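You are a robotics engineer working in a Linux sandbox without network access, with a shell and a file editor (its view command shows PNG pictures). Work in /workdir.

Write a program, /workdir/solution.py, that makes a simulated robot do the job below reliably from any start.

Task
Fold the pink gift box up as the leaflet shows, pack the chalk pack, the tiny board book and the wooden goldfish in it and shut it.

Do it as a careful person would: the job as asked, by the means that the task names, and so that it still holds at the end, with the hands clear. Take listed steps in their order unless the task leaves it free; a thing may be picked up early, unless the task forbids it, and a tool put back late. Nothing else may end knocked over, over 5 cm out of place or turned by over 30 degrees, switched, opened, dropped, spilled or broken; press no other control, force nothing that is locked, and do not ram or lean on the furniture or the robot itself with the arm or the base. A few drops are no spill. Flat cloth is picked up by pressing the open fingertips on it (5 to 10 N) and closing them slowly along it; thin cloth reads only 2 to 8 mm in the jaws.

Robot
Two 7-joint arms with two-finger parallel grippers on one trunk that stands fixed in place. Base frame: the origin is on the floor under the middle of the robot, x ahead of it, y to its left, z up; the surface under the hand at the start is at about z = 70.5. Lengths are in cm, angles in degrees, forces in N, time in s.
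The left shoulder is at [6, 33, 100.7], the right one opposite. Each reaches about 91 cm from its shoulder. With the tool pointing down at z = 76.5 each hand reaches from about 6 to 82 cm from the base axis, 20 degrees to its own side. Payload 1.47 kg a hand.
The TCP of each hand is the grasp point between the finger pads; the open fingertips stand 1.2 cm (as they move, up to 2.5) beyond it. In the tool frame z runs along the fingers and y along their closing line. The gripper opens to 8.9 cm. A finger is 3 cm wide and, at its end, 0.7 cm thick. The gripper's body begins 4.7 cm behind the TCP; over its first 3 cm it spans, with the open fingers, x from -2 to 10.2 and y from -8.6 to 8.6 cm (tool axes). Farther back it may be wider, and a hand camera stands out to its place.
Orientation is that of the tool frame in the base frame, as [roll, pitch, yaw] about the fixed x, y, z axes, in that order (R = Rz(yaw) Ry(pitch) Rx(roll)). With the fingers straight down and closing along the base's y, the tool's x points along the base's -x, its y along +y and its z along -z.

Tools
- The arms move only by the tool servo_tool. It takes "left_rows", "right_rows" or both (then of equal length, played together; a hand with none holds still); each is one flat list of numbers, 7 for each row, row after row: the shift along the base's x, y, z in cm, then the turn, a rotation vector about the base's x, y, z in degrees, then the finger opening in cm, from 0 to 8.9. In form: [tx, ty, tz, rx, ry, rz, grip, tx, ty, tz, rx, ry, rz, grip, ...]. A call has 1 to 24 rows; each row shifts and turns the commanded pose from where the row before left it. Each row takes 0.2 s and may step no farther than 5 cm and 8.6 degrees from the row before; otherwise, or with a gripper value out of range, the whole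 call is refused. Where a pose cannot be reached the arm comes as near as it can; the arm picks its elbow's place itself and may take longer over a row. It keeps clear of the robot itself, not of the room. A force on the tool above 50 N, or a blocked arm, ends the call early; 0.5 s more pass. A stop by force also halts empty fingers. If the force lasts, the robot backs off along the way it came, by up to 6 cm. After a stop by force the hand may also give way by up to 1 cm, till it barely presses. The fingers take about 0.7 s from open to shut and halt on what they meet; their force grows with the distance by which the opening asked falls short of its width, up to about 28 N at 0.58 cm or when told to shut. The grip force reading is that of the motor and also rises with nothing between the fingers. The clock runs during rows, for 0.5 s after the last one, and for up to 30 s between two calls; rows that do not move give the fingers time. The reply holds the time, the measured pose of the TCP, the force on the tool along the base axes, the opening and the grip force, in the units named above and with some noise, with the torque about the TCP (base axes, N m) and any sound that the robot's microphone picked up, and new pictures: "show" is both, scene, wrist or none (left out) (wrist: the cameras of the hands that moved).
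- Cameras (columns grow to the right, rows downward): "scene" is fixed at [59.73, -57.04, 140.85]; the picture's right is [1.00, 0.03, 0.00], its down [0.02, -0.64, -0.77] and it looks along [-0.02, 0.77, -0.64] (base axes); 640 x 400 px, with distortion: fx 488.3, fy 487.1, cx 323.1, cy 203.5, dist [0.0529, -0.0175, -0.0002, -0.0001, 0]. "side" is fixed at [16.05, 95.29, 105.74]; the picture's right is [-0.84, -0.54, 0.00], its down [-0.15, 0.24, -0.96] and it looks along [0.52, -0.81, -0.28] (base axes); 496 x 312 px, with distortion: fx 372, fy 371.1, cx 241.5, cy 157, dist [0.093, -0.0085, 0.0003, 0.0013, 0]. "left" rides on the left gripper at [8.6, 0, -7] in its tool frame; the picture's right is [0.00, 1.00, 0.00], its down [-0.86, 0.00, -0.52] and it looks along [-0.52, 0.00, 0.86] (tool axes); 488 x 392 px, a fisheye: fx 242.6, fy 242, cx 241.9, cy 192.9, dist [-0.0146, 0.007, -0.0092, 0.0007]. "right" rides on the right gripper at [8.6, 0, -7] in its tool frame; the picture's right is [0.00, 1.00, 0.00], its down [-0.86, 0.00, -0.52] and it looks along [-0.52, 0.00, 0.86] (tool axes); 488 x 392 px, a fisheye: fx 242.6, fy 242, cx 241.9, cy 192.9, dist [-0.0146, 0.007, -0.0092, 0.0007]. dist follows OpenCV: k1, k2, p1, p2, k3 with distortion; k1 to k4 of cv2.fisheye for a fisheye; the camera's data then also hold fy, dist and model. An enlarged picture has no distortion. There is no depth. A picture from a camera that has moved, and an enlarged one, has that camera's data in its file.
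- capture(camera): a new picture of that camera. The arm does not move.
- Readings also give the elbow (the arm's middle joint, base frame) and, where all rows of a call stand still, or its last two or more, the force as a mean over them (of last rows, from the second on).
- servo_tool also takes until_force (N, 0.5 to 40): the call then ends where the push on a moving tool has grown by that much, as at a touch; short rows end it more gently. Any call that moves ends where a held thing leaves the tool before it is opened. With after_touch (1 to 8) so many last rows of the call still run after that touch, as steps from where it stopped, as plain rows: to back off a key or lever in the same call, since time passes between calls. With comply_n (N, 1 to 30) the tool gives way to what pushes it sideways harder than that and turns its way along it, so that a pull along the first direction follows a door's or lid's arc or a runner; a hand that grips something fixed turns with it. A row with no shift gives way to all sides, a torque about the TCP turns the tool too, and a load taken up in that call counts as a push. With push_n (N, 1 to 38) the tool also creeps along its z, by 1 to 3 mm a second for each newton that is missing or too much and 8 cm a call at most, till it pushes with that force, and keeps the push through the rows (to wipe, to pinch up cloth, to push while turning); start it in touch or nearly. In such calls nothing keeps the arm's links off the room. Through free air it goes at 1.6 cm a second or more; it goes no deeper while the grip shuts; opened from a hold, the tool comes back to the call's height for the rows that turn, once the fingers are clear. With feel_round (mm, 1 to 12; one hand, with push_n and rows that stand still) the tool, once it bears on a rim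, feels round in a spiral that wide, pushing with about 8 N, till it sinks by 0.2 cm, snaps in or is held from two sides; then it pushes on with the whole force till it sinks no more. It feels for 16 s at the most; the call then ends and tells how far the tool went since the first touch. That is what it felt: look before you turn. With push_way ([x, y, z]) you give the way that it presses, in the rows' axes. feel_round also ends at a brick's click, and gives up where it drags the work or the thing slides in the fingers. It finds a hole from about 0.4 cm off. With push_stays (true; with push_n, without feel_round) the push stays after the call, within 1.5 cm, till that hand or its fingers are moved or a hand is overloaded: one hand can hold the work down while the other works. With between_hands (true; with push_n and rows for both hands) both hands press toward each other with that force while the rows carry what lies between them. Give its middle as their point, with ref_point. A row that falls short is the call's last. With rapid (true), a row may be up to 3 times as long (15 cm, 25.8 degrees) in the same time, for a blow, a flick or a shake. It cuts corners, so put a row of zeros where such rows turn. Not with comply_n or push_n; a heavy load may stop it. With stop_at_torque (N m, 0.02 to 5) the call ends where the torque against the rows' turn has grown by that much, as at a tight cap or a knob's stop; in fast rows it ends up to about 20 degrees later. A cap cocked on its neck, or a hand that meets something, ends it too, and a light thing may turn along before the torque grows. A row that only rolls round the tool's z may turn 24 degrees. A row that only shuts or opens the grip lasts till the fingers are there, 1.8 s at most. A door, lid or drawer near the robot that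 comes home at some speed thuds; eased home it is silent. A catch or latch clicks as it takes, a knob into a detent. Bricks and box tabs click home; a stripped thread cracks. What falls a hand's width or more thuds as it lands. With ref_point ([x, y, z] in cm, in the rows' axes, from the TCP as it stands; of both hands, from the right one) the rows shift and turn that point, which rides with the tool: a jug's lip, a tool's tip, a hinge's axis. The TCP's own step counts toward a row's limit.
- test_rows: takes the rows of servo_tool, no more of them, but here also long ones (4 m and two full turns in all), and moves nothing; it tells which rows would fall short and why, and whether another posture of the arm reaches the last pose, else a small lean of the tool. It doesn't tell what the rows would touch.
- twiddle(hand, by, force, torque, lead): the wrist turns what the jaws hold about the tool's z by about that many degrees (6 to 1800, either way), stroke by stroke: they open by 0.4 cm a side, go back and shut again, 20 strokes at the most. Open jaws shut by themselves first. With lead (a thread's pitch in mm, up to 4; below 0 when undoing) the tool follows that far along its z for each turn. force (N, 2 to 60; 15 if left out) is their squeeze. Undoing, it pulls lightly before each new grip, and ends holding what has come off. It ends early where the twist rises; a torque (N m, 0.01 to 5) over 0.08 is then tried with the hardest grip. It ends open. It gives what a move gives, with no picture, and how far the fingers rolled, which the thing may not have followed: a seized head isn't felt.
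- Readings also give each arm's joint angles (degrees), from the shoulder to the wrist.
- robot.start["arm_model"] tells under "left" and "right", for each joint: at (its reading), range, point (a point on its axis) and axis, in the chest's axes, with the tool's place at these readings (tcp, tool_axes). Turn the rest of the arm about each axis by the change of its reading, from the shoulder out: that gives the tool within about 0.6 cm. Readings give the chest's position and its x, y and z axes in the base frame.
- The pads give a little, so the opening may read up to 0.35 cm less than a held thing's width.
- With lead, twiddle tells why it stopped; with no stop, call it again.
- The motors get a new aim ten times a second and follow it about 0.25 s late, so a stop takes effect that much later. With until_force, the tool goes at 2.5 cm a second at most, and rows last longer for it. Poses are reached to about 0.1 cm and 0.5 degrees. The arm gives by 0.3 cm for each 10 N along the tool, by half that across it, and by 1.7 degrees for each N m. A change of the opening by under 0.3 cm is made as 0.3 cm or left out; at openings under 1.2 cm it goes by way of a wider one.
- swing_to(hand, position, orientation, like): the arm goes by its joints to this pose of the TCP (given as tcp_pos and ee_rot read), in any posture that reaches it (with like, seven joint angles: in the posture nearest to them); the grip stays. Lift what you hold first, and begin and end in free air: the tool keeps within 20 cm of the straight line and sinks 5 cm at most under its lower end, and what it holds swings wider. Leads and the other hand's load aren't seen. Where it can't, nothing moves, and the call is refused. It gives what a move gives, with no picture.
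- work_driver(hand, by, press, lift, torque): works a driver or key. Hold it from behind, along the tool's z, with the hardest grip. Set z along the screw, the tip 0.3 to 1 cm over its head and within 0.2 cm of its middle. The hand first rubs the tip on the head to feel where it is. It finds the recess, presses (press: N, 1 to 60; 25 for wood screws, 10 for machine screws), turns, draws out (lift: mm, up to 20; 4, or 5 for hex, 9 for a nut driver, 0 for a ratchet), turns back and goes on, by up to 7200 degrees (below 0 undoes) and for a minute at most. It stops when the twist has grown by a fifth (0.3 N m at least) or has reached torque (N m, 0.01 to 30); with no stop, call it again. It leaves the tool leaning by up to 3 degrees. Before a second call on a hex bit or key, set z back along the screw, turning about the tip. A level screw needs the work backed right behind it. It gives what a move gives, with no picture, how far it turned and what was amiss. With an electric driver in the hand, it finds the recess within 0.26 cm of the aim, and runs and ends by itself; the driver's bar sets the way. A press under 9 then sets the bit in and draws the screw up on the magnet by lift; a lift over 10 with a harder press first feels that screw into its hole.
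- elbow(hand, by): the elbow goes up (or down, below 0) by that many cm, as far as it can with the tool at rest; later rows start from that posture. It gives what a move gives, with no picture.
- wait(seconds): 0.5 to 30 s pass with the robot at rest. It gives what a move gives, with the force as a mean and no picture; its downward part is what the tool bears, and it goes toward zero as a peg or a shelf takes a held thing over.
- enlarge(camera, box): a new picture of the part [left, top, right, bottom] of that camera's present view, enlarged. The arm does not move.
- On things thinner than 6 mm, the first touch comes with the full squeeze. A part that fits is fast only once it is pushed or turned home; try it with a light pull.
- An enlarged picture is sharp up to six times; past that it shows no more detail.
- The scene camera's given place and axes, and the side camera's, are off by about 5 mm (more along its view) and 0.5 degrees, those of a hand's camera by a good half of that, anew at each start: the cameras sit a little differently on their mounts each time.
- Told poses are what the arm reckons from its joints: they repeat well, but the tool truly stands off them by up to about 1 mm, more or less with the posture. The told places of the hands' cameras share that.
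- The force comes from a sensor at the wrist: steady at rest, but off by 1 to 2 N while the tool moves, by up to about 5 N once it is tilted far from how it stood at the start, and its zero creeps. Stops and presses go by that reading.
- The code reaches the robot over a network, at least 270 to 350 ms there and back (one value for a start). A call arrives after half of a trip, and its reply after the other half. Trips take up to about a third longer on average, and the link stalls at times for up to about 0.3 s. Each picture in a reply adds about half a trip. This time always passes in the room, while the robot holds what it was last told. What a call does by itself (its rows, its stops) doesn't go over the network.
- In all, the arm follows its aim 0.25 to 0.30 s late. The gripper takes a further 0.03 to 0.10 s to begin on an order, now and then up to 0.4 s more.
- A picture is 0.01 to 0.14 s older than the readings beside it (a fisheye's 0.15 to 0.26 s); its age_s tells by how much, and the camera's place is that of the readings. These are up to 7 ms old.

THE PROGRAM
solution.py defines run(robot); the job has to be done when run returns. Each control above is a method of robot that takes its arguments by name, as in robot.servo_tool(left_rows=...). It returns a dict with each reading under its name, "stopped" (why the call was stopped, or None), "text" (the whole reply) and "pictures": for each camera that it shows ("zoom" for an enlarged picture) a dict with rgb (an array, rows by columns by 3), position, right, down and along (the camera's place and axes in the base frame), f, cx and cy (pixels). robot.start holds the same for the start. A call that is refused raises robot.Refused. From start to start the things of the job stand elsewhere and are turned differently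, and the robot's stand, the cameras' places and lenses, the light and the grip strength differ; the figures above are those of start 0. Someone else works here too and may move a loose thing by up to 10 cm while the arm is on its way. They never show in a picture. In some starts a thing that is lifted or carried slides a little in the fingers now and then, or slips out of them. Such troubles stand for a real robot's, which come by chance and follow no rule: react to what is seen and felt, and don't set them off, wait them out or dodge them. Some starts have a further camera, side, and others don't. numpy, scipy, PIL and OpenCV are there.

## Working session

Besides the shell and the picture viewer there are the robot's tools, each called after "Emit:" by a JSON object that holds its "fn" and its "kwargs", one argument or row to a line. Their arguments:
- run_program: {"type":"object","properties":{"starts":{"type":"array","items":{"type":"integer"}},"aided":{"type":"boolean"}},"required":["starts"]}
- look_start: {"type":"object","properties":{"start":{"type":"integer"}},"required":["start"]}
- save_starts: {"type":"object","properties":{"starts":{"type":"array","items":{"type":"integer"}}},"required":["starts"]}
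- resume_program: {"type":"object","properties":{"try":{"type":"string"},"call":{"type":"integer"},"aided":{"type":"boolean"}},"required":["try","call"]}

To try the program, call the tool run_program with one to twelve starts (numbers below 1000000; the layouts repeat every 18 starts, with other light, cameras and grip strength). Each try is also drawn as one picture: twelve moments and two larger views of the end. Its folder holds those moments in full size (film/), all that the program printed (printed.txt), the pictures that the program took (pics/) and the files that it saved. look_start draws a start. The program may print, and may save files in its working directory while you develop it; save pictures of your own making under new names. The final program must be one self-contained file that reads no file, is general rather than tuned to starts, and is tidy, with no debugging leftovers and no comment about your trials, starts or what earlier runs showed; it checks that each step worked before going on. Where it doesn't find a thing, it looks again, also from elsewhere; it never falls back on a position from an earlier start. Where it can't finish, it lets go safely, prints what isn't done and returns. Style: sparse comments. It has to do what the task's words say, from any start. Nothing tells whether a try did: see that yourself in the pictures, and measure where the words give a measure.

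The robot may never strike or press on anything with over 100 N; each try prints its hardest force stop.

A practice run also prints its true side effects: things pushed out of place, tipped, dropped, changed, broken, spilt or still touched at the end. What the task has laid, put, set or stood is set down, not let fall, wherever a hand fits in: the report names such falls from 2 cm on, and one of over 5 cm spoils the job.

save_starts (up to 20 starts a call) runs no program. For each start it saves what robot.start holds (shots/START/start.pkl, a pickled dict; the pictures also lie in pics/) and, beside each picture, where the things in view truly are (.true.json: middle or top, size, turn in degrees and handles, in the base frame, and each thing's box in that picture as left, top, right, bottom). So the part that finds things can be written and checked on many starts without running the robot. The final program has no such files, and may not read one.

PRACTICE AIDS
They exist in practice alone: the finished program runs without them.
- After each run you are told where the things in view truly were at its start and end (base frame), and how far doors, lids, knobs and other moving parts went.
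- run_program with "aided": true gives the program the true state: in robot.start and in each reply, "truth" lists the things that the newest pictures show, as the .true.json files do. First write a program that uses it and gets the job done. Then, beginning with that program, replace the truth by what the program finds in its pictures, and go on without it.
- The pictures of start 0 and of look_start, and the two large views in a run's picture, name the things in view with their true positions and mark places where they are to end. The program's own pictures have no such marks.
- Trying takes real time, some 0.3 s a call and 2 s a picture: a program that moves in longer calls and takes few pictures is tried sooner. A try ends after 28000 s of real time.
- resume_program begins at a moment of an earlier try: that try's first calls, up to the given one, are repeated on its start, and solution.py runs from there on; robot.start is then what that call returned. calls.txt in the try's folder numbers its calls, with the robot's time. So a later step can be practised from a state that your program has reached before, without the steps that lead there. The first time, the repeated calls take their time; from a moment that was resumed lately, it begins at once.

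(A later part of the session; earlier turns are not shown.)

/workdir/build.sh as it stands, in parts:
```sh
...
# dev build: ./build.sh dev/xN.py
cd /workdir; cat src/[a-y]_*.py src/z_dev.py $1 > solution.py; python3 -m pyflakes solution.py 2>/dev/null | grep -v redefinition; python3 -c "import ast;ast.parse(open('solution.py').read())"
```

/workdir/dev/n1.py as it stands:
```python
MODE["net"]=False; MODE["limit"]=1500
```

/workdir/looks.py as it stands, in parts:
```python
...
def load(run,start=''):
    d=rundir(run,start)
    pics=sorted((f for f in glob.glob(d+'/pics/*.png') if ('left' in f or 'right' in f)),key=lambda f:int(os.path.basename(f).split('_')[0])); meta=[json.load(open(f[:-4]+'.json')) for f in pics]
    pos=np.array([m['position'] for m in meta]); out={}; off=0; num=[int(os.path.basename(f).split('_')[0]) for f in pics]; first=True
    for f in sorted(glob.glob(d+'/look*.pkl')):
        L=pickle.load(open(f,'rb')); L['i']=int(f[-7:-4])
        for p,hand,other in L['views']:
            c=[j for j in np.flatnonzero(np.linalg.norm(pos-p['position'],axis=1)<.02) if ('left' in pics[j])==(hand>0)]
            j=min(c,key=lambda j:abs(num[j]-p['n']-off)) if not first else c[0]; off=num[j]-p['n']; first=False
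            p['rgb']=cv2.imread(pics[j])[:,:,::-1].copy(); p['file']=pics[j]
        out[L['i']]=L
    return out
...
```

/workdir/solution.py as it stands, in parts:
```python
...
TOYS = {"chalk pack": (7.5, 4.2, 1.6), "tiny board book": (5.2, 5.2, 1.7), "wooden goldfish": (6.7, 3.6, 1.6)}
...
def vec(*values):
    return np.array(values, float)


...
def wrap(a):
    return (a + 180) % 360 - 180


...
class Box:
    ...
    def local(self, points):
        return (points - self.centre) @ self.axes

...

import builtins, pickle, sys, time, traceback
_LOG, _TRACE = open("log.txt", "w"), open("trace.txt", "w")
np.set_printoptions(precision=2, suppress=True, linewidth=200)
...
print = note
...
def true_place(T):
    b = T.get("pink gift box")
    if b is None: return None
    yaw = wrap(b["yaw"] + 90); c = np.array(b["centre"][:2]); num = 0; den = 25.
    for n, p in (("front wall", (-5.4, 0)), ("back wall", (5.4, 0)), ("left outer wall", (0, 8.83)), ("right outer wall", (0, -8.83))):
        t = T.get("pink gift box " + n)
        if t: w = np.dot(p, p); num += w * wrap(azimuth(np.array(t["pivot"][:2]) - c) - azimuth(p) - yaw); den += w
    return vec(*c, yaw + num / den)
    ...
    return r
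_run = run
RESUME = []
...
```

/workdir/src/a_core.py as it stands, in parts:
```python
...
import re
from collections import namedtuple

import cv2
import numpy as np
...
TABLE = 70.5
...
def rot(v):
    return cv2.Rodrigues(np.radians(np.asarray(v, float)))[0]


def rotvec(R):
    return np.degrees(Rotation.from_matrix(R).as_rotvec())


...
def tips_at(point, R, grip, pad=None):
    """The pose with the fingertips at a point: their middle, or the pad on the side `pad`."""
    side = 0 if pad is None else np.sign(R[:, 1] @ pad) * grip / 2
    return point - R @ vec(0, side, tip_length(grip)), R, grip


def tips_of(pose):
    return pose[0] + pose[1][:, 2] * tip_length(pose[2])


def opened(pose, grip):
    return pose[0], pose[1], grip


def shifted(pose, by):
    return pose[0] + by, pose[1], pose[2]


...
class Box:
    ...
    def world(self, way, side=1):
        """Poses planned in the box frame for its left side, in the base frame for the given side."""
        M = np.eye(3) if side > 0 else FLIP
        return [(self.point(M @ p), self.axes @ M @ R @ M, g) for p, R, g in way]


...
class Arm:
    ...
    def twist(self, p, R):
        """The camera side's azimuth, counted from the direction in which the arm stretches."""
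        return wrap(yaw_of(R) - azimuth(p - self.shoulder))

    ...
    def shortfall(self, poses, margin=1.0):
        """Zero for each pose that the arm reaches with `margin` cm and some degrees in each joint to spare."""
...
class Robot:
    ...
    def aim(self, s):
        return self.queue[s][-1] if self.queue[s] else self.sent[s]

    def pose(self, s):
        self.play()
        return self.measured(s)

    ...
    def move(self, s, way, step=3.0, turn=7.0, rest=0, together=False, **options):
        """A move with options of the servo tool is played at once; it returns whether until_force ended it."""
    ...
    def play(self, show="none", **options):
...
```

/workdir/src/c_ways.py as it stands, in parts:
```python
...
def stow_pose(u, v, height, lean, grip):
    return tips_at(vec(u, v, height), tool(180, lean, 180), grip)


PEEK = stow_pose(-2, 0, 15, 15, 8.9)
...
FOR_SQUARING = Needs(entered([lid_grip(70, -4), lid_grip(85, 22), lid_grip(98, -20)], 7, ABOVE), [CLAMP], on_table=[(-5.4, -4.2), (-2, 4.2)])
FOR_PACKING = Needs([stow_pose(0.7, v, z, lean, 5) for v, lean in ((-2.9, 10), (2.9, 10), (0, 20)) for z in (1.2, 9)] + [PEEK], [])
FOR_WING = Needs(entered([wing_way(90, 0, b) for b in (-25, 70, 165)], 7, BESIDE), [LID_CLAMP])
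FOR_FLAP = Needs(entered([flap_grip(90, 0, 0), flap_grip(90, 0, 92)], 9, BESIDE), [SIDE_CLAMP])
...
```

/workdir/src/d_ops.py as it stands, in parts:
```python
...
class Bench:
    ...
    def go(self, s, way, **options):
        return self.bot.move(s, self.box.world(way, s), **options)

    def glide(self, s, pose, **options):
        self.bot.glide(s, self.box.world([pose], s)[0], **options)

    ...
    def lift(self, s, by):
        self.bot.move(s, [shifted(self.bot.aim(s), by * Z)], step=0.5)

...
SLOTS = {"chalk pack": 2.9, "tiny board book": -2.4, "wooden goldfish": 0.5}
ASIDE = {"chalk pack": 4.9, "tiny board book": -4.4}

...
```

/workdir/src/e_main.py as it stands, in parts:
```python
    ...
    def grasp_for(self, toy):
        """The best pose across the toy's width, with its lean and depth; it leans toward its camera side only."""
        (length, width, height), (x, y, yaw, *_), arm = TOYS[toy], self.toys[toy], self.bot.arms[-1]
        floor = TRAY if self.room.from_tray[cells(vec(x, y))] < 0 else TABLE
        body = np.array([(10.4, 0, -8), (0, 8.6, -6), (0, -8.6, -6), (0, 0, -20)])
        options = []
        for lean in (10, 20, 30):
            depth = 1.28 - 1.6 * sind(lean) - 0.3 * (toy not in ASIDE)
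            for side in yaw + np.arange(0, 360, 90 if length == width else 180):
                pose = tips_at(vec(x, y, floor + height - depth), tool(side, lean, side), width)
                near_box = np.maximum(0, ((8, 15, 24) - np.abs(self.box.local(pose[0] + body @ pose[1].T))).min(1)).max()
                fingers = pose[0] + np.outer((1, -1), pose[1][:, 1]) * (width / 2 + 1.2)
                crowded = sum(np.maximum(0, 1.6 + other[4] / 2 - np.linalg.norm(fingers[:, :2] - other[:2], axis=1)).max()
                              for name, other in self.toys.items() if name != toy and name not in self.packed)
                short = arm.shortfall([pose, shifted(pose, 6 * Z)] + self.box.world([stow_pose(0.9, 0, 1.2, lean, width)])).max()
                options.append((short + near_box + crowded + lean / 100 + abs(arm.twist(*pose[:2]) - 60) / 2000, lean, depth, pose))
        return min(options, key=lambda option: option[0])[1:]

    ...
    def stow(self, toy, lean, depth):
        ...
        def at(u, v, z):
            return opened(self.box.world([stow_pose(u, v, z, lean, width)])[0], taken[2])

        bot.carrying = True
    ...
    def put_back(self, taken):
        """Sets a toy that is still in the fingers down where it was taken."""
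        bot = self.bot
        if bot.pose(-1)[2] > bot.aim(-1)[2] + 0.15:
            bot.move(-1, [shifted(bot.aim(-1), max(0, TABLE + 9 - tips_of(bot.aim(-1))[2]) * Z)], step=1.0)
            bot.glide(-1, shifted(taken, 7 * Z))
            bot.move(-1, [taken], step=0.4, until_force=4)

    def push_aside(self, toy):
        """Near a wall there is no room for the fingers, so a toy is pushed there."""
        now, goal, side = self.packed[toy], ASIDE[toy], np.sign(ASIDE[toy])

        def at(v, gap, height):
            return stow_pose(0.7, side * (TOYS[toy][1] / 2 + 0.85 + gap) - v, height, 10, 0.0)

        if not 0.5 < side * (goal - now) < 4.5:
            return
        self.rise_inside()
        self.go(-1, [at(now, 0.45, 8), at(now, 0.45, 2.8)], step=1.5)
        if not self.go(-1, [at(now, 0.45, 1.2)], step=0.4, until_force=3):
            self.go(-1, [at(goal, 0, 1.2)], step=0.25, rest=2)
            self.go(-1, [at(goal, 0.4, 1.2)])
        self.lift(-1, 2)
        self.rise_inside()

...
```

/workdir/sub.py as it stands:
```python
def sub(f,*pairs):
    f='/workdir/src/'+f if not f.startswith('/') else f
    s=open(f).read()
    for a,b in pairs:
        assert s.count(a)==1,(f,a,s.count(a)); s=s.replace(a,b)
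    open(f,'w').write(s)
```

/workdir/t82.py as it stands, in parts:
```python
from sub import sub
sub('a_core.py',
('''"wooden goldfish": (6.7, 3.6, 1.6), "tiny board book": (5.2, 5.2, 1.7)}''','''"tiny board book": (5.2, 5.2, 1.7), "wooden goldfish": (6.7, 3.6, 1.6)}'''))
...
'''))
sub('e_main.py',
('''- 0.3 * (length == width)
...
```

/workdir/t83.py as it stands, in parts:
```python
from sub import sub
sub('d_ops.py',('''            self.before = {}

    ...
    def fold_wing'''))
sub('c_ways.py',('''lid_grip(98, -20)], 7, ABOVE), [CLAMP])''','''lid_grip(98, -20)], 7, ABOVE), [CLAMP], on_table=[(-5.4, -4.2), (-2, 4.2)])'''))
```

```bash
cd /workdir && for d in runs/073_start112 runs/073_start111 runs/073_start114; do echo $d; sed -n '/^# pack the chalk/,$p' $d/log.txt | cut -c1-200; done; grep -n "push_aside\|press_lid" runs/073_start112/trace.txt | cut -c1-170
```

```text
runs/073_start112
# pack the chalk pack 0 n 250 t 716.2
  plan FOR_PACKING -1 [46.75 24.    6.  ] lack [0.] [0.] 0.5s
 look 31 n 254 [46.6 24.   5.8] d [-0.1  0.  -0.2]  err [ 0.    0.22 -0.08]  0.1s
 look 32 n 265 [46.8 23.8  6.1] d [ 0.1 -0.3  0.3] lfe=92 li=90 err [ 0.15 -0.03  0.72]  0.3s
 look 33 n 270 [46.8 23.8  6.3] d [0.1 0.  0.2] li=90(93) err [ 0.2  -0.02  0.37]  0.2s
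# pack the tiny board book 0 n 270 t 769.9
 look 34 n 281 [46.8 23.8  6.3] d [-0.  0.  0.] li=90 err [ 0.15 -0.01  0.4 ]  0.2s
 look 35 n 286 [46.8 23.8  6.6] d [0.  0.  0.3] li=90(93) err [0.2  0.02 0.74]  0.2s
# pack the wooden goldfish 0 n 286 t 816.9
 look 36 n 299 [46.8 23.8  6.3] d [-0.  -0.  -0.3] li=90 err [0.16 0.02 0.39]  0.3s
 look 37 n 304 [46.8 23.8  6.7] d [0.  0.  0.4] li=90(93) err [0.2  0.04 0.77]  0.2s
 look 38 n 310 [46.6 23.9  5.5] d [-0.2  0.1 -1.2] lfe=92(90) err [ 0.03  0.14 -0.4 ]  0.3s
# fold the right wing 0 n 310 t 886.4
  plan FOR_WING -1 [46.75 26.    6.  ] lack [0.] [0.] 0.4s
 look 39 n 315 [46.6 24.   5.2] d [-0.   0.1 -0.2]  err [-0.    0.12 -0.34]  0.1s
 look 40 n 317 [46.7 26.   5.8] d [-0.  -0.  -0.2]  err [ 0.03  0.08 -0.15]  0.1s
 look 41 n 327 [46.8 26.   5.2] d [ 0.1  0.  -0.6] rw=91(88) err [ 0.09  0.13 -0.63]  0.7s
# fold the left wing 0 n 327 t 939.7
 look 42 n 332 [46.9 26.   4.6] d [ 0.1 -0.  -0.7] lfe=92 li=90 err [ 0.13  0.01 -0.61]  0.1s
 look 43 n 342 [46.9 26.   4.9] d [-0.   0.   0.3] lfe=92(90) li=90(93) lw=93(90) err [ 0.02  0.12 -0.34]  0.6s
# bend the flap 0 n 342 t 991.0
 look 44 n 347 [46.9 25.9  4. ] d [-0.  -0.1 -0.9] lfe=92 lw=93 err [-0.01 -0.09 -1.25]  0.2s
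 look 45 n 356 [47.1 26.2  4.1] d [0.2 0.3 0.1] flap=49(49) lt=90 lid=-0(-0) err [ 0.13 -0.11 -1.14]  0.5s
# shut the lid 0 n 356 t 1037.8
  plan FOR_SHUTTING 1 [ 45.75  26.   -12.  ] lack [0.] [0.] 0.4s
 look 46 n 364 [46.7 26.4  4.1] d [-0.4  0.2  0. ] lfe=92(90) lt=90(86) lw=93(90) rw=91 err [0.08 0.24 0.24]  0.2s
 look 47 n 366 [ 45.7  25.9 -11.8] d [-0.  -0.1  0.2]  err [ 0.12  0.25 -0.09]  0.1s
   swing 370 shut/tuck/back_up/look/go_to_look:1017 left [ 137  -53 -143   -1   20    3  -18]
 look 48 n 373 [ 45.7  25.8 -12.2] d [-0.1 -0.2 -0.4] li=90 rw=91(88) err [ 0.06  0.09 -0.38]  0.3s
 look 49 n 376 [ 45.5  25.7 -12.7] d [-0.1 -0.  -0.5] flap=45 lfe=92 li=90(94) err [ 0.13 -0.06 -0.96]  0.2s
 look 50 n 384 [ 44.5  26.1 -13.5] d [-1.   0.3 -0.7] flap=100 lid=79(76) err [-0.08 -0.02 -0.47]  0.5s
 look 51 n 394 [ 44.5  26.1 -13.4] d [-0.  0.  0.] flap=100(99) lfe=92(90) lid=81(79) err [-0.1   0.02 -0.21]  1.6s
# shut the lid 1 n 394 t 1146.4
 look 52 n 402 [ 44.4  26.2 -13.8] d [-0.1  0.1 -0.3] flap=101(98) lid=80(79) err [-0.03 -0.02 -0.35]  1.6s
# shut the lid 2 n 402 t 1166.5
 look 53 n 411 [ 44.3  26.1 -13.6] d [-0.  -0.   0.1] flap=100(88) lid=93(92) err [-0.05  0.05  0.02]  1.7s
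END n 411 t 1188.4
runs/073_start111
# pack the chalk pack 0 n 239 t 696.7
  plan FOR_PACKING -1 [53.75 18.   12.  ] lack [0.] [0.] 1.0s
 look 30 n 243 [53.6 18.2 11.8] d [-0.1  0.2 -0.2]  err [0.01 0.16 0.36]  0.2s
 look 31 n 253 [53.6 17.9 11.9] d [-0.  -0.3  0. ] lbe=87 lfe=93 rbe=85(90) err [ 0.07 -0.01  0.26]  0.2s
 look 32 n 258 [53.6 17.9 11.6] d [ 0.1  0.  -0.3] rbe=85 err [ 0.04 -0.06  0.42]  0.2s
# pack the tiny board book 0 n 258 t 750.7
 look 33 n 269 [53.6 17.9 11.6] d [-0.  0.  0.] rbe=85(90) err [ 0.03 -0.06  0.57]  0.1s
 look 34 n 274 [53.7 18.  11.8] d [0.  0.  0.2] rbe=85 err [ 0.07 -0.02  0.65]  0.1s
# pack the wooden goldfish 0 n 274 t 795.7
  toy wooden goldfish n 285 [ 60.18 -13.63  93.58   6.8    3.59] ([60.0, -14.0, 71.9], 99)
 look 35 n 300 [53.6 18.  11.7] d [-0.  -0.  -0.1] rbe=85(90) err [ 0.05 -0.03  0.67]  0.1s
 look 36 n 305 [53.7 18.  11.7] d [ 0.  0. -0.] rbe=85 err [ 0.06 -0.01  0.57]  0.1s
 look 37 n 311 [53.6 18.  11.6] d [-0.1  0.  -0.2] lfe=93(90) err [-0.05  0.03 -0.01]  0.5s
# fold the right wing 0 n 311 t 902.5
  plan FOR_WING -1 [52.75 24.    0.  ] lack [0.] [0.] 0.4s
 look 38 n 316 [53.6 18.1 12. ] d [0.1 0.1 0.4] lbe=87(90) err [0.02 0.09 0.5 ]  0.2s
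 look 39 n 319 [52.8 24.  -0.3] d [ 0.   0.  -0.3]  err [0.08 0.1  0.31]  0.1s
   swing 326 fold_wing/go_to_look:1017 right [ 51 -11 -60   0  30  -2 -19]
 look 40 n 331 [52.8 24.  -0.5] d [-0.  -0.  -0.2] lbe=87 rw=92(88) err [0.06 0.08 0.01]  0.6s
# fold the left wing 0 n 331 t 960.0
  plan FOR_WING 1 [53.75 22.   12.  ] lack [0.] [0.] 0.4s
 look 41 n 336 [53.  23.9 -0.9] d [ 0.2 -0.1 -0.4] lfe=93 rbe=85(90) err [ 0.08 -0.   -0.28]  0.2s
 look 42 n 339 [53.6 22.1 11.8] d [-0.1  0.1 -0.2]  err [-0.06  0.08 -0.63]  0.2s
 look 43 n 348 [53.7 22.  12.7] d [ 0.  -0.1  0.9] lfe=93(90) lw=94(90) rbe=85 err [-0.03  0.02  0.31]  0.8s
# bend the flap 0 n 348 t 1013.5
 look 44 n 353 [53.6 21.9 11.2] d [-0.1 -0.1 -1.6] lfe=93 lw=94 rbe=85(90) err [-0.09 -0.06 -1.34]  0.2s
 look 45 n 362 [53.9 22.2 11.7] d [0.3 0.2 0.5] flap=51(49) lid=4(3) err [-0.   -0.12 -0.62]  0.5s
# shut the lid 0 n 362 t 1058.4
  plan FOR_SHUTTING 1 [ 55.75  26.   -30.  ] lack [0.] [0.] 0.8s
 look 46 n 366 [ 55.5  25.7 -29.4] d [-0.3 -0.3  0.6]  err [-0.   -0.23 -0.73]  0.2s
 look 47 n 370 [ 55.7  25.9 -29.2] d [0.2 0.2 0.2] lfe=93(90) lw=94(89) err [ 0.2   0.01 -0.52]  0.4s
 look 48 n 373 [ 55.6  25.9 -29.5] d [-0.1 -0.  -0.2] lbe=87(90) lfe=93 err [ 0.06 -0.12 -0.35]  0.2s
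 look 49 n 381 [ 54.6  26.6 -30. ] d [-1.   0.8 -0.5] flap=99 lid=79(77) err [-0.21  0.05 -0.19]  0.5s
 look 50 n 391 [ 54.7  26.6 -30. ] d [ 0.1 -0.   0. ] flap=80(88) lfe=93(90) lid=94(92) rw=92 err [-0.08  0.    0.02]  0.9s
END n 391 t 1141.2
runs/073_start114
# pack the chalk pack 0 n 235 t 701.0
  plan FOR_PACKING -1 [53.75 18.    0.  ] lack [0.] [0.] 0.8s
 look 30 n 239 [53.6 18.   0.2] d [-0.1 -0.   0.2]  err [ 0.01  0.07 -0.35]  0.1s
 look 31 n 249 [53.6 17.8  0.6] d [ 0.  -0.2  0.4] lfe=94 rbe=86(90) err [ 0.13 -0.11  0.07]  0.2s
 look 32 n 254 [53.7 17.8  0.5] d [ 0.1 -0.  -0.1] rbe=86 err [ 0.18 -0.11  0.5 ]  0.2s
# pack the tiny board book 0 n 254 t 755.7
 look 33 n 267 [53.7 17.8  0.5] d [-0.  0.  0.] rbe=86(90) err [ 0.18 -0.11  0.05]  0.1s
 look 34 n 272 [53.7 17.8  0.6] d [0.  0.  0.1] rbe=86 err [ 0.2  -0.1   0.65]  0.2s
# pack the wooden goldfish 0 n 272 t 809.9
 look 35 n 289 [53.7 17.8  0.6] d [-0.  -0.  -0.1] rbe=86(90) err [ 0.18 -0.11  0.09]  0.1s
 look 36 n 294 [53.7 17.8  0.6] d [0.  0.  0.1] rbe=86 err [ 0.22 -0.09  0.26]  0.1s
  toy wooden goldfish n 293 [ 54.5   18.12 180.     7.     3.75] ([54.2, 18.4, 71.6], 1)
 look 37 n 300 [53.6 17.9 -0.2] d [-0.2  0.1 -0.8] lfe=94(90) err [ 0.06  0.02 -0.46]  0.4s
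# fold the right wing 0 n 300 t 884.5
 look 38 n 305 [53.6 18.  -0.6] d [ 0.   0.1 -0.4]  err [-0.02  0.14 -0.6 ]  0.1s
 look 39 n 314 [53.6 18.  -0.6] d [ 0.1 -0.1  0. ] rw=91(88) err [ 0.03  0.06 -0.3 ]  0.7s
# fold the left wing 0 n 314 t 933.2
  plan FOR_WING 1 [53.75 16.    6.  ] lack [0.] [0.] 0.5s
 look 40 n 319 [53.8 17.9 -1.2] d [ 0.1 -0.1 -0.7] lfe=94 rbe=86(90) err [ 0.07 -0.   -0.67]  0.2s
 look 41 n 322 [53.8 16.   5.9] d [ 0.1 -0.  -0.1]  err [ 0.   -0.04 -0.15]  0.1s
 look 42 n 331 [53.7 16.1  6.4] d [-0.1  0.1  0.5] lfe=94(90) lw=95(91) rbe=86 err [ 0.04 -0.02 -0.18]  0.6s
# bend the flap 0 n 331 t 987.5
 look 43 n 336 [53.7 15.9  5.2] d [-0.  -0.1 -1.2] lfe=94 lw=95 rbe=86(90) err [-0.   -0.15 -1.19]  0.2s
   swing 344 look/go_to_look:1017 left [ 41   6 -35   2 -22  -9  17]
 look 44 n 347 [54.1 16.1  5.1] d [ 0.4  0.2 -0.1] flap=51(50) lid=3(3) err [ 0.07 -0.09 -0.74]  0.5s
# shut the lid 0 n 347 t 1040.0
  plan FOR_SHUTTING 1 [ 55.75  26.   -30.  ] lack [0.] [0.] 1.2s
 look 45 n 351 [ 55.6  25.7 -29.8] d [-0.1 -0.3  0.2]  err [ 0.01 -0.07 -0.58]  0.3s
 look 46 n 355 [ 55.7  25.8 -29.9] d [ 0.1  0.1 -0.1] lfe=94(90) lw=95(91) err [ 0.11 -0.06 -0.37]  0.4s
 look 47 n 358 [ 55.5  25.8 -30.1] d [-0.2 -0.  -0.2] lfe=94 err [ 0.02 -0.08 -0.28]  0.2s
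 look 48 n 366 [ 54.7  26.5 -30. ] d [-0.9  0.7  0.1] flap=96 lid=80(78) err [-0.23  0.    0.27]  0.5s
 look 49 n 377 [ 54.8  26.5 -30.4] d [ 0.2 -0.  -0.4] flap=81(88) lfe=94(90) lid=93(92) rw=91 err [-0.08 -0.04 -0.36]  0.8s
END n 377 t 1127.5
310:     271 t774 pack/push_aside:1595 R11 [ 0.73 -0.63  2.71] F[0 1 1] w0.00 q[58,55,-3,71,-8,48,-125]   
311:     272 t776 pack/push_aside:1595 R4 [ 0.73 -0.6   1.12] F[0 0 1] w0.00 q[57,57,-2,70,-8,46,-125] {'until_force': 3}  
330:     287 t821 pack/push_aside:1595 R11 [0.7  1.47 2.79] F[0 0 1] w0.00 q[58,59,-2,63,-9,51,-124]   
331:     288 t823 pack/push_aside:1595 R4 [0.74 1.51 1.36] F[-1  0  3] w0.00 q[58,61,-1,63,-9,50,-124] {'until_force': 3}  
441:     385 t1125 shut/press_lid/let_go/leave:988 R10 [ 10.   -19.01  12.06] F[0 0 0] w0.00 q[36,38,-20,102,76,78,-43]   
442:     386 t1127 shut/press_lid/let_go:1146 R2 [ 10.   -19.01  12.06] F[0 0 1] w0.00 q[36,38,-20,102,76,78,-42]   
443:     387 t1130 shut/press_lid:1465 L12 [-3.66  0.01 10.09] F[-1  0  0] w0.00 q[0,-8,10,151,3,37,84]   
444:     388 t1133 shut/press_lid:1465 L15 [-3.59  0.02  7.8 ] F[0 0 2] w0.00 q[0,-4,10,152,2,32,85] {'until_force': 9} STOP 
445:     389 t1136 shut/press_lid:1466 L10 [-3.59  0.04  7.66] F[-3  1  9] w0.00 q[0,-4,10,152,2,32,85] {'push_n': 10}  
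446:     390 t1139 shut/press_lid/leave:988 L10 [-3.72  0.05 25.49] F[-1  0  0] w0.00 q[0,-24,8,137,4,66,83]   
452:     395 t1152 shut/press_lid:1465 L12 [-3.62 -0.09 10.18] F[-1  0  0] w0.00 q[-1,-8,11,151,2,37,85]   
453:     396 t1155 shut/press_lid:1465 L15 [-3.52 -0.04  7.74] F[0 1 2] w0.00 q[-1,-4,12,152,1,32,85] {'until_force': 11} STOP 
454:     397 t1158 shut/press_lid:1466 L10 [-3.52 -0.04  7.65] F[-3  0 11] w0.00 q[-2,-4,12,152,1,31,85] {'push_n': 12}  
455:     398 t1161 shut/press_lid/leave:988 L10 [-3.65 -0.02 25.51] F[-1  0  0] w0.00 q[-1,-24,10,137,4,66,83]   
461:     403 t1171 shut/press_lid/enter/stand_back/go_to_look:1013 R4 [ -4.35 -19.37  27.48] F[0 0 1] w8.88 q[66,-6,-14,124,8,45,120]   
462:     404 t1174 shut/press_lid:1465 L12 [-3.62 -0.01 10.05] F[-1  0  0] w0.00 q[-2,-8,12,151,3,37,84]   
463:     405 t1177 shut/press_lid:1465 L15 [-3.5   0.03  7.62] F[-1  0  0] w0.00 q[-3,-4,12,152,2,32,85] {'until_force': 13} STOP 
464:     406 t1180 shut/press_lid:1466 L10 [-3.58  0.    5.62] F[-4  0  9] w0.00 q[-3,0,12,152,0,28,86] {'push_n': 14}  
465:     407 t1183 shut/press_lid/leave:988 L10 [-3.6   0.03 23.57] F[-1  1  0] w0.00 q[-2,-23,10,139,5,63,82]   
```

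```bash
cd /workdir && cat > t90.py <<'E'
import pickle,sys,glob,numpy as np
exec(open('solution.py').read().split('_run = run')[0].replace('open("log.txt", "w"), open("trace.txt", "w")','sys.stdout, sys.stdout').replace('import builtins','import sys,builtins'))
for d in sys.argv[1:]:
    for f in sorted(glob.glob(d+'/look*.pkl')):
        L=pickle.load(open(f,'rb')); T=L['truth']; tp=true_place(T)
        if tp is None or not ('pack' in L['who'] or 'wing' in L['who'] or 'do' in L['who'] or L['who']=='look'): continue
        B=Box(*tp); out=[]
        for k in TOYS:
            if k in T:
                p=B.local(vec(*T[k]['centre']))
                if abs(p[1])<9: out.append('%s u%.2f v%.2f z%.2f y%.0f'%(k[-4:],*p,wrap(2*(T[k]['yaw']-tp[2]))/2))
        if out: builtins.print(d[-3:],f[-7:-4],L['who'][:22],out,(L['result'][0]-tp).round(2))
E
python3 t90.py runs/073_start112 runs/073_start111 runs/073_start114 | cut -c1-230
```

```text
112 034 pack/stow:1560 ['pack u0.86 v5.44 z1.10 y-1'] [ 0.15 -0.01  0.4 ]
112 036 pack/stow:1560 ['pack u0.86 v5.44 z1.10 y-1', 'book u0.63 v-4.59 z1.10 y-90'] [0.16 0.02 0.39]
112 039 fold_wing/bring/clamp/ ['pack u0.93 v5.44 z1.10 y-1', 'book u0.73 v-4.89 z1.20 y-87', 'fish u0.65 v0.44 z1.10 y-4'] [-0.    0.12 -0.34]
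112 040 fold_wing/bring/look:1 ['pack u0.97 v5.43 z1.10 y-1', 'book u0.80 v-4.81 z1.20 y-86', 'fish u0.65 v0.43 z1.10 y-4'] [ 0.03  0.08 -0.15]
112 042 fold_wing/clamp/now_ho ['pack u0.89 v5.34 z1.10 y-0', 'book u0.86 v-4.90 z1.20 y-86', 'fish u0.64 v0.44 z1.10 y-3'] [ 0.13  0.01 -0.61]
111 033 pack/stow:1560 ['pack u0.70 v4.65 z1.10 y1'] [ 0.03 -0.06  0.57]
111 035 pack/stow:1560 ['pack u0.70 v4.65 z1.10 y1', 'book u1.00 v-4.27 z1.10 y2'] [ 0.05 -0.03  0.67]
111 038 fold_wing/bring/clamp/ ['pack u0.74 v4.65 z1.10 y1', 'book u1.07 v-4.30 z1.20 y2', 'fish u0.71 v0.47 z1.10 y6'] [0.02 0.09 0.5 ]
111 039 fold_wing/bring/look:1 ['pack u0.75 v4.71 z1.10 y1', 'book u1.05 v-4.29 z1.20 y2', 'fish u0.79 v0.51 z1.10 y6'] [0.08 0.1  0.31]
111 041 fold_wing/bring/clamp/ ['pack u0.75 v4.71 z1.10 y1', 'book u1.05 v-4.29 z1.20 y2', 'fish u0.79 v0.51 z1.10 y6'] [ 0.08 -0.   -0.28]
111 042 fold_wing/bring/look:1 ['pack u0.84 v4.73 z1.10 y1', 'book u1.02 v-4.22 z1.20 y2', 'fish u0.74 v0.55 z1.10 y6'] [-0.06  0.08 -0.63]
114 033 pack/stow:1560 ['pack u0.84 v4.69 z1.10 y-0'] [ 0.18 -0.11  0.05]
114 035 pack/stow:1560 ['pack u0.84 v4.69 z1.10 y-0', 'book u0.56 v-4.30 z1.10 y90'] [ 0.18 -0.11  0.09]
114 038 fold_wing/clamp/now_ho ['pack u0.80 v4.80 z1.10 y0', 'book u0.40 v-4.30 z1.20 y-90', 'fish u0.70 v0.50 z1.10 y0'] [-0.02  0.14 -0.6 ]
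114 040 fold_wing/bring/clamp/ ['pack u0.75 v4.71 z1.10 y1', 'book u0.54 v-4.29 z1.20 y-89', 'fish u0.69 v0.51 z1.10 y1'] [ 0.07 -0.   -0.67]
114 041 fold_wing/bring/look:1 ['pack u0.61 v4.76 z1.10 y1', 'book u0.45 v-4.27 z1.20 y-89', 'fish u0.56 v0.54 z1.10 y1'] [ 0.   -0.04 -0.15]
```

```bash
cd /workdir && sed -n 300,345p runs/073_start112/trace.txt | cut -c1-200; grep -n "push_aside" -A3 runs/073_start111/trace.txt | cut -c1-200 | head -24
```

```text
     263 t752 pack/stow:1559 R11 [ -0.95 -27.02   4.48] F[0 0 0] w4.20 q[44,22,-7,126,-7,23,-142]   
     264 t754 pack/stow/views:996 L2 [ 5.12  8.88 27.81] F[1 0 0] w8.88 q[-2,3,-6,109,15,79,53]   
 look 32 n 265 [46.8 23.8  6.1] d [ 0.1 -0.3  0.3] lfe=92 li=90 err [ 0.15 -0.03  0.72]  0.3s
     266 t760 pack/stow:1566 R19 [0.73 2.86 7.68] F[0 0 0] w4.20 q[59,58,-2,57,-8,59,-124]   
     267 t763 pack/stow:1566 R13 [0.73 2.81 1.51] F[0 1 0] w4.20 q[60,64,-3,57,-7,53,-124] {'until_force': 4}  
     268 t765 pack/stow:1567 R6 [0.74 2.79 0.91] F[0 0 1] w4.20 q[60,64,-3,57,-7,52,-124] {'until_force': 3} STOP 
     269 t770 look_inside/views:996 L17 [ 5.04  9.1  27.81] F[0 0 0] w8.88 q[-2,3,-6,109,15,79,53] R17 [-2.08 -0.04 15.02] F[0 0 1] w8.88 q[62,41,-4,78,-11,53,-121]   
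 look 33 n 270 [46.8 23.8  6.3] d [0.1 0.  0.2] li=90(93) err [ 0.2  -0.02  0.37]  0.2s
  toy chalk pack n 269 [47.3  26.59  6.34  8.06  4.42] ([47.2, 26.6, 71.6], 6)
# pack the tiny board book 0 n 270 t 769.9
     271 t774 pack/push_aside:1595 R11 [ 0.73 -0.63  2.71] F[0 1 1] w0.00 q[58,55,-3,71,-8,48,-125]   
     272 t776 pack/push_aside:1595 R4 [ 0.73 -0.6   1.12] F[0 0 1] w0.00 q[57,57,-2,70,-8,46,-125] {'until_force': 3}  
     273 t782 pack/take:1526 R24 [-1.97  0.11 15.  ] F[0 0 1] w8.88 q[63,41,-5,78,-11,52,-121]   
     274 t787 pack/take:1526 R19 [  7.14 -40.37   7.79] F[0 1 1] w7.56 q[45,33,-26,104,6,49,-72]   
     275 t788 pack/take/views:996 R2 [  7.13 -40.38   7.79] F[0 1 1] w7.56 q[45,33,-26,104,6,49,-72]   
  toy tiny board book n 275 [ 58.25 -16.25  90.     5.     5.  ] ([58.1, -16.0, 71.9], 1)
     276 t791 pack/take:1536 R3 [  6.96 -41.02   3.84] F[0 1 1] w6.84 q[43,37,-25,106,7,45,-72]   
     277 t793 pack/take:1536 R6 [  6.94 -40.91   1.65] F[0 0 0] w6.84 q[44,40,-25,105,9,42,-73] {'until_force': 5}  
     278 t795 pack/take:1541 R7 [  6.94 -40.97   1.35] F[0 1 1] w5.21 q[44,40,-25,105,9,42,-73]   
     279 t800 pack/stow:1559 R21 [ -1.04 -26.98   4.46] F[0 1 1] w5.21 q[39,23,-3,126,-10,23,-141]   
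     280 t802 pack/stow/views:996 L2 [ 5.02  9.08 27.81] F[0 0 0] w8.88 q[-2,3,-6,109,15,79,53]   
 look 34 n 281 [46.8 23.8  6.3] d [-0.  0.  0.] li=90 err [ 0.15 -0.01  0.4 ]  0.2s
     282 t807 pack/stow:1566 R17 [ 0.56 -2.37  7.61] F[0 0 0] w5.21 q[56,48,-1,77,-9,50,-126]   
     283 t810 pack/stow:1566 R13 [ 0.63 -2.38  1.65] F[0 1 0] w5.21 q[56,54,-1,76,-10,44,-125] {'until_force': 4}  
     284 t813 pack/stow:1567 R6 [ 0.65 -2.32  1.06] F[0 1 1] w5.21 q[56,54,-2,76,-8,43,-125] {'until_force': 3} STOP 
     285 t817 look_inside/views:996 L16 [ 5.07  9.08 27.81] F[1 0 0] w8.88 q[-2,3,-6,109,15,79,53] R16 [-2.05 -0.04 15.02] F[0 0 1] w8.88 q[61,41,-2,78,-12,53,-121]   
 look 35 n 286 [46.8 23.8  6.6] d [0.  0.  0.3] li=90(93) err [0.2  0.02 0.74]  0.2s
  toy chalk pack n 285 [47.17 29.22  4.76  8.01  4.57] ([46.9, 29.3, 71.6], 5)
  toy tiny board book n 285 [47.69 21.51  6.34  5.14  5.11] ([47.4, 21.5, 71.6], 97)
# pack the wooden goldfish 0 n 286 t 816.9
     287 t821 pack/push_aside:1595 R11 [0.7  1.47 2.79] F[0 0 1] w0.00 q[58,59,-2,63,-9,51,-124]   
     288 t823 pack/push_aside:1595 R4 [0.74 1.51 1.36] F[-1  0  3] w0.00 q[58,61,-1,63,-9,50,-124] {'until_force': 3}  
     289 t830 pack/take:1526 R24 [-2.   -3.83 14.98] F[0 0 1] w8.88 q[60,35,-4,89,-13,48,-122]   
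     290 t836 pack/take:1526 R24 [ -4.85 -40.3   10.77] F[0 1 0] w6.65 q[46,10,-26,130,8,46,-25]   
     291 t838 pack/take:1526 R6 [ -5.03 -41.45   7.88] F[0 1 0] w6.04 q[46,17,-28,125,14,50,8]   
     292 t840 pack/take/views:996 R2 [ -5.04 -41.45   7.88] F[0 1 0] w6.04 q[46,17,-28,125,14,50,8]   
  toy wooden goldfish n 292 [ 46.5 -18.  180.    7.    3.5] ([46.4, -18.1, 71.9], 177)
     293 t842 pack/take:1536 R3 [ -5.1  -41.52   3.84] F[0 0 0] w5.21 q[44,22,-26,127,19,44,5]   
     294 t844 pack/take:1536 R6 [ -5.08 -41.47   1.64] F[0 0 0] w5.21 q[43,25,-24,126,21,42,3] {'until_force': 5}  
     295 t846 pack/take:1541 R7 [ -5.13 -41.46   1.48] F[0 0 1] w3.60 q[43,25,-24,127,21,42,3]   
     296 t852 pack/stow:1559 R24 [ -1.51 -28.71   4.55] F[0 0 0] w3.60 q[38,23,-4,122,1,32,-92]   
     297 t855 pack/stow:1559 R9 [ -1.   -27.06   4.41] F[0 0 1] w3.60 q[30,23,5,125,-16,24,-137]   
     298 t856 pack/stow/views:996 L2 [ 5.07  9.01 27.81] F[ 0 -1  0] w8.88 q[-2,3,-6,109,15,79,53]   
 look 36 n 299 [46.8 23.8  6.3] d [-0.  -0.  -0.3] li=90 err [0.16 0.02 0.39]  0.3s
     300 t862 pack/stow:1566 R18 [0.72 0.53 7.59] F[0 0 1] w3.60 q[53,53,6,66,-15,55,-122]   
     301 t864 pack/stow:1566 R10 [0.71 0.53 2.82] F[0 0 1] w3.60 q[53,57,6,67,-16,50,-121] {'until_force': 4}  
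296:     259 t755 pack/push_aside:1595 R11 [ 0.73 -0.5   2.82] F[0 0 1] w0.00 q[33,57,22,72,-33,49,-126]   
297:     260 t756 pack/push_aside:1595 R4 [ 0.71 -0.5   1.23] F[ 0 -1  0] w0.00 q[34,58,22,72,-34,48,-126] {'until_force': 3}  
298-     261 t762 pack/take:1526 R24 [-2.06 -0.09 14.94] F[0 0 0] w8.86 q[33,41,24,82,-33,52,-123]   
299-     262 t767 pack/take:1526 R18 [  0.   -36.12   7.86] F[ 0 -1  0] w7.63 q[13,32,7,101,-18,50,-70]   
300-     263 t768 pack/take/views:996 R2 [ -0.03 -36.19   7.87] F[ 0 -1  0] w7.63 q[13,32,7,101,-18,50,-70]   
--
316:     275 t800 pack/push_aside:1595 R11 [0.74 1.37 2.89] F[0 0 0] w0.00 q[34,60,25,67,-36,52,-125]   
317:     276 t801 pack/push_aside:1595 R4 [0.71 1.33 1.23] F[ 0 -1  0] w0.00 q[34,61,25,67,-36,50,-124] {'until_force': 3}  
318-     277 t808 pack/take:1526 R24 [-2.06 -3.9  14.94] F[-1  0  0] w8.86 q[25,37,29,90,-35,48,-123]   
319-     278 t814 pack/take:1526 R24 [ -2.26 -23.79  13.23] F[0 0 0] w7.56 q[17,21,11,112,-3,38,-19]   
320-     279 t819 pack/take:1526 R19 [ -2.32 -24.91   7.85] F[0 0 0] w6.05 q[32,28,-8,108,20,42,96]   
```

```bash
cd /workdir && cat > e1.py <<'E'
from sub import sub
sub('d_ops.py',
('''ASIDE = {"chalk pack": 4.9, "tiny board book": -4.4}''','''ASIDE = {"chalk pack": 4.9, "tiny board book": -4.45}'''))
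sub('c_ways.py',
('''for z in (1.2, 9)] + [PEEK], [])''','''for z in (1.2, 9)]
                    + [PEEK, shifted(PEEK, 20 * V)], [])'''))
sub('e_main.py',
('''                options.append((short + near_box + crowded + lean / 100 + abs(arm.twist(*pose[:2]) - 60) / 2000, lean, depth, pose))
''','''                turned = np.linalg.norm(rotvec(pose[1] @ self.bot.aim(-1)[1].T)) > 30
                effort = 0.25 * turned + lean / 100 + abs(arm.twist(*pose[:2]) - 60) / 2000
                options.append((short + near_box + crowded + effort, lean, depth, pose))
'''),
('''            return opened(self.box.world([stow_pose(u, v, z, lean, width)])[0], taken[2])
''','''            pose = self.box.world([stow_pose(u, v, z, lean, width)])[0]
            unwind = rot(min(0, 150 - bot.arms[-1].twist(*pose[:2]) % 360) * (v < -10) * Z)
            return opened(tips_at(tips_of(pose), unwind @ pose[1], width), taken[2])
'''),
('''        """Sets a toy that is still in the fingers down where it was taken."""
        bot = self.bot
        if bot.pose(-1)[2] > bot.aim(-1)[2] + 0.15:
            bot.move(-1, [shifted(bot.aim(-1), max(0, TABLE + 9 - tips_of(bot.aim(-1))[2]) * Z)], step=1.0)
            bot.glide(-1, shifted(taken, 7 * Z))
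            bot.move(-1, [taken], step=0.4, until_force=4)
''','''        """Sets a toy that is still in the fingers down where it was taken, or as near to there as the arm gets."""
        bot = self.bot
        if bot.pose(-1)[2] > bot.aim(-1)[2] + 0.15:
            with suppress(OutOfReach):
                self.lift(-1, max(0, TABLE + 9 - tips_of(bot.aim(-1))[2]))
                bot.glide(-1, shifted(taken, 7 * Z))
                bot.play()
            bot.move(-1, [shifted(bot.aim(-1), (taken[0] - bot.aim(-1)[0]) * Z)], step=0.4, until_force=4)
'''),
('''side * (TOYS[toy][1] / 2 + 0.85 + gap) - v''','''side * (TOYS[toy][1] / 2 + 0.65 + gap) - v'''),
('''        self.go(-1, [at(now, 0.45, 8), at(now, 0.45, 2.8)], step=1.5)
        if not self.go(-1, [at(now, 0.45, 1.2)], step=0.4, until_force=3):
            self.go(-1, [at(goal, 0, 1.2)], step=0.25, rest=2)
            self.go(-1, [at(goal, 0.4, 1.2)])
''','''        self.go(-1, [at(now, 0.7, 8), at(now, 0.7, 2.8)], step=1.5)
        if not self.go(-1, [at(now, 0.7, 1.5)], step=0.4, until_force=4):
            self.go(-1, [at(goal, 0, 1.5)], step=0.25, rest=2)
            self.go(-1, [at(goal, 0.4, 1.5)])
'''))
sub('a_core.py',('from collections import namedtuple\n','from collections import namedtuple\nfrom contextlib import suppress\n'))
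E
python3 e1.py && ./build.sh dev/n1.py && sed -n 1,40p dry.py && time python3 dry.py 5 1 16 8 2>&1 | tail -60 | cut -c1-200
```

```text
# dry run without physics: python3 dry.py [layouts]
import sys,pickle,json,os,glob
os.makedirs('/tmp/dry%d'%os.getpid(),exist_ok=True)
code=''.join(open(f).read() for f in sorted(glob.glob('/workdir/src/*.py')))
chk=open('/workdir/chk.py').read().split('\n',2)[2]
EDGES=[40.5,40.5,35,45,35,50,45,40.5,40.5,40.5,45,45,40.5,40.5,40.5,40.5,35,45]
def stack():
    f=sys._getframe(1); names=[]
    while f: names.append(f.f_code.co_name); f=f.f_back
    return names
def one(n):
    G={}; os.chdir('/tmp/dry%d'%os.getpid()); exec(compile(code,'sol','exec'),G); exec(chk,G); np=G['np']; globals().update({k:G[k] for k in 'vec rot Rotation HAND tips_of TABLE Box TOYS PANELS'.split()})
    st=pickle.load(open(f'/workdir/shots/{n}/start.pkl','rb')); T={}; st.pop('truth',None)
    for c in ('scene','left','right'):
        for t in json.load(open(f'/workdir/shots/{n}/pics/000_{c}.true.json'))['things']: T[t['name']]=t
    JOB=G['JOB']; worst={}; G['MODE']['save']=False; TAG={}
    mv=G['Robot'].move
    def move(self,s,way,*a,**k):
        names=stack(); j=JOB[0]; ang=None
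        if j.box is not None: ang=dict(j.box.angles)|(j.before if 'enter' in names else {})
        tag=('/'.join([x for x in names if (x in G['Job'].__dict__ or x in G['Bench'].__dict__) and x not in('go','do','work','fold_side')][::-1]),ang,'glide' in names or 'leave' in names or 'enter' in names)
        opts={x:k.pop(x) for x in list(k) if x not in('step','turn','rest','together')}
        if opts or self.queue[-s] and not k.get('together'): self.play()
        n0=len(self.queue[s]); mv(self,s,way,*a,**k)
        for p in self.queue[s][n0:]: TAG.setdefault(tuple(p[0].round(2)),tag)
        return bool(opts) and self.play(**opts)
    G['Robot'].move=move
    class Fake:
        Refused=KeyError; start=st
        def __init__(s):
            s.p={h:(vec(*st[h+'_tcp_pos']),Rotation.from_euler('xyz',st[h+'_ee_rot'],degrees=True).as_matrix(),8.9) for h in HAND.values()}; s.t=0; s.arms={h:G['Arm'](st,h) for h in HAND.values()}
        def reply(s,stopped=None,text='',show=None):
            r={'t':round(s.t),'stopped':stopped,'text':text}; names=stack(); j=JOB[0]
            if show: r['pictures']={h:dict(st['pictures'][h]) for h in HAND.values()}; s.t+=2
            for h,(p,R,g) in s.p.items():
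                if g==0 and 'pinch' in names: f=sys._getframe(1)
                while g==0 and 'pinch' in names:
                    if f.f_code.co_name=='pinch': g=f.f_locals['pose'][2]
                    f=f.f_back
                if g==0 and j.holder and HAND[j.holder]==h and j.held_at.opening: g=j.held_at.pose[2]
== 5 [63. 33.  9.] edge 50
plan FOR_FRONT 1 [54.5 32.  -6. ] lack [0.] [0.] 1.0s
  plan FOR_BACK 1 [51.5 28.  12. ] lack [0.] [0.] 5.9s
  plan FOR_SQUARING 1 [54.5 32.  18. ] lack [0.] [0.] 2.2s
  plan FOR_EARS -1 [ 57.5  32.  -18. ] lack [0.8] [0.] 1.3s
  plan FOR_EARS 1 [55.5 32.  24. ] lack [1.4] [0.] 2.8s
  plan FOR_SIDE 1 [57.5 34.   6. ] lack [0.] [0.] 0.5s
  plan FOR_PACKING -1 [57.5 20.  18. ] lack [0.] [0.5] 1.8s
  plan FOR_WING -1 [57.5 22.  -6. ] lack [0.] [0.] 0.4s
  plan FOR_WING 1 [56.5 20.  12. ] lack [0.] [0.] 2.0s
  plan FOR_SHUTTING 1 [ 57.5  30.  -36. ] lack [1.7] [0.] 3.9s
END n 318 t 1112

== 1 [55. 16. 45.] edge 40.5
plan FOR_FRONT -1 [48. 16.  6.] lack [0.] [0.] 0.5s
  plan FOR_BACK 1 [48. 22.  6.] lack [0.] [0.] 0.6s
  plan FOR_SIDE 1 [53. 24.  6.] lack [0.] [0.] 0.5s
  plan FOR_SIDE -1 [53. 26.  6.] lack [0.] [0.] 0.4s
  plan FOR_PACKING -1 [50. 22.  6.] lack [0.] [0.] 0.4s
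  plan FOR_SHUTTING 1 [ 49.  22. -12.] lack [0.] [0.] 0.6s
END n 302 t 1053

== 16 [46. 30. 10.] edge 35
plan FOR_FRONT -1 [41.5 20.  12. ] lack [0.] [0.] 0.5s
  plan FOR_EARS -1 [48.5 20.   6. ] lack [0.] [0.] 0.5s
  plan FOR_SIDE 1 [ 49.5  20.  -12. ] lack [0.] [0.] 0.8s
  plan FOR_SIDE -1 [ 47.5  20.  -12. ] lack [0.] [0.] 0.5s
  plan FOR_WING 1 [47.5 20.   0. ] lack [0.] [0.] 0.4s
  plan FOR_SHUTTING 1 [43.5 20.   0. ] lack [0.] [0.] 0.4s
END n 297 t 1033

== 8 [ 57.  32. -16.] edge 40.5
plan FOR_FRONT -1 [46. 28. 18.] lack [0.] [0.] 0.8s
  plan FOR_BACK 1 [44. 28.  6.] lack [0.] [0.] 0.7s
  plan FOR_SQUARING 1 [47. 28.  6.] lack [0.] [0.] 0.5s
  plan FOR_EARS -1 [48. 32. -6.] lack [0.] [0.] 0.5s
  plan FOR_EARS 1 [48. 32. 12.] lack [0.] [0.] 0.5s
  plan FOR_SIDE 1 [51. 34.  6.] lack [0.] [0.] 0.5s
  plan FOR_SIDE -1 [51. 38.  6.] lack [0.] [0.] 0.5s
  plan FOR_PACKING -1 [50. 22.  6.] lack [0.] [0.] 0.9s
  plan FOR_WING -1 [48. 22.  6.] lack [0.] [0.] 0.4s
  plan FOR_SHUTTING -1 [49. 22. 12.] lack [0.] [0.] 0.5s
END n 312 t 1088

real	1m2.117s
user	1m0.274s
sys	0m1.828s
```

```bash
cd /workdir && grep "plan FOR_PACKING" runs/073_start131/log.txt; cat > t91.py <<'E'
import pickle,numpy as np,glob
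exec(''.join(open(f).read() for f in sorted(glob.glob('/workdir/src/[a-y]*.py'))))
st=pickle.load(open('shots/5/start.pkl','rb')); arm=Arm(st,'right')
np.set_printoptions(precision=1,suppress=True,linewidth=200)
for pl in ((57.5,20,18),(57.5,18,24),(57.5,20,12),(57.5,18,18)):
    w=Box(*pl).world(FOR_PACKING.work,-1); print(pl,arm.shortfall(w,.7),np.array([arm.twist(*p[:2]) for p in w]))
E
python3 t91.py; python3 dry.py 0 2 3 4 6 7 9 10 11 12 13 14 15 17 2>&1 | grep -v "lack \[0.\] \[0.\]" | cut -c1-200
```

```text
  plan FOR_PACKING -1 [58.5 20.  24. ] lack [0.] [1.1] 1.9s
  plan FOR_PACKING -1 None lack [0.] [0.5] 1.9s
  plan FOR_PACKING -1 None lack [0.] [0.3] 1.9s
  plan FOR_PACKING -1 None lack [0.] [0.3] 1.8s
(57.5, 20, 18) [0.2 0.5 0.  0.  0.  0.  0.  0.4] [150.3 150.3 154.3 154.3 152.1 152.1 151.3 167. ]
(57.5, 18, 24) [0. 0. 0. 0. 0. 0. 0. 2.] [157.2 157.2 161.5 161.5 159.2 159.2 158.6 175.1]
(57.5, 20, 12) [1.4 1.4 0.  0.  0.  0.  0.  0. ] [144.5 144.5 148.2 148.2 146.1 146.1 145.1 160.3]
(57.5, 18, 18) [0.  0.  0.  0.  0.  0.  0.  0.7] [151.4 151.4 155.4 155.4 153.2 153.2 152.4 168.6]
== 0 [57. 29. 20.] edge 40.5
END n 314 t 1089

== 2 [50. 26.  5.] edge 35
END n 306 t 1060

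== 3 [62. 22. -5.] edge 45
END n 306 t 1067

== 4 [55. 25. 15.] edge 35
END n 304 t 1051

== 6 [ 58.  26. -22.] edge 45
END n 306 t 1063

== 7 [ 60.  22. -38.] edge 40.5
END n 298 t 1035

== 9 [ 57.  28. -25.] edge 40.5
END n 307 t 1063

== 10 [62. 17. 18.] edge 45
END n 299 t 1043

== 11 [60. 20. -2.] edge 45
END n 306 t 1066

== 12 [60. 20. 11.] edge 40.5
END n 302 t 1045

== 13 [ 56.  25. -36.] edge 40.5
END n 308 t 1066

== 14 [58. 35.  2.] edge 40.5
END n 313 t 1089

== 15 [55. 17. 22.] edge 40.5
END n 295 t 1024

== 17 [ 61.  19. -11.] edge 45
END n 306 t 1054
```

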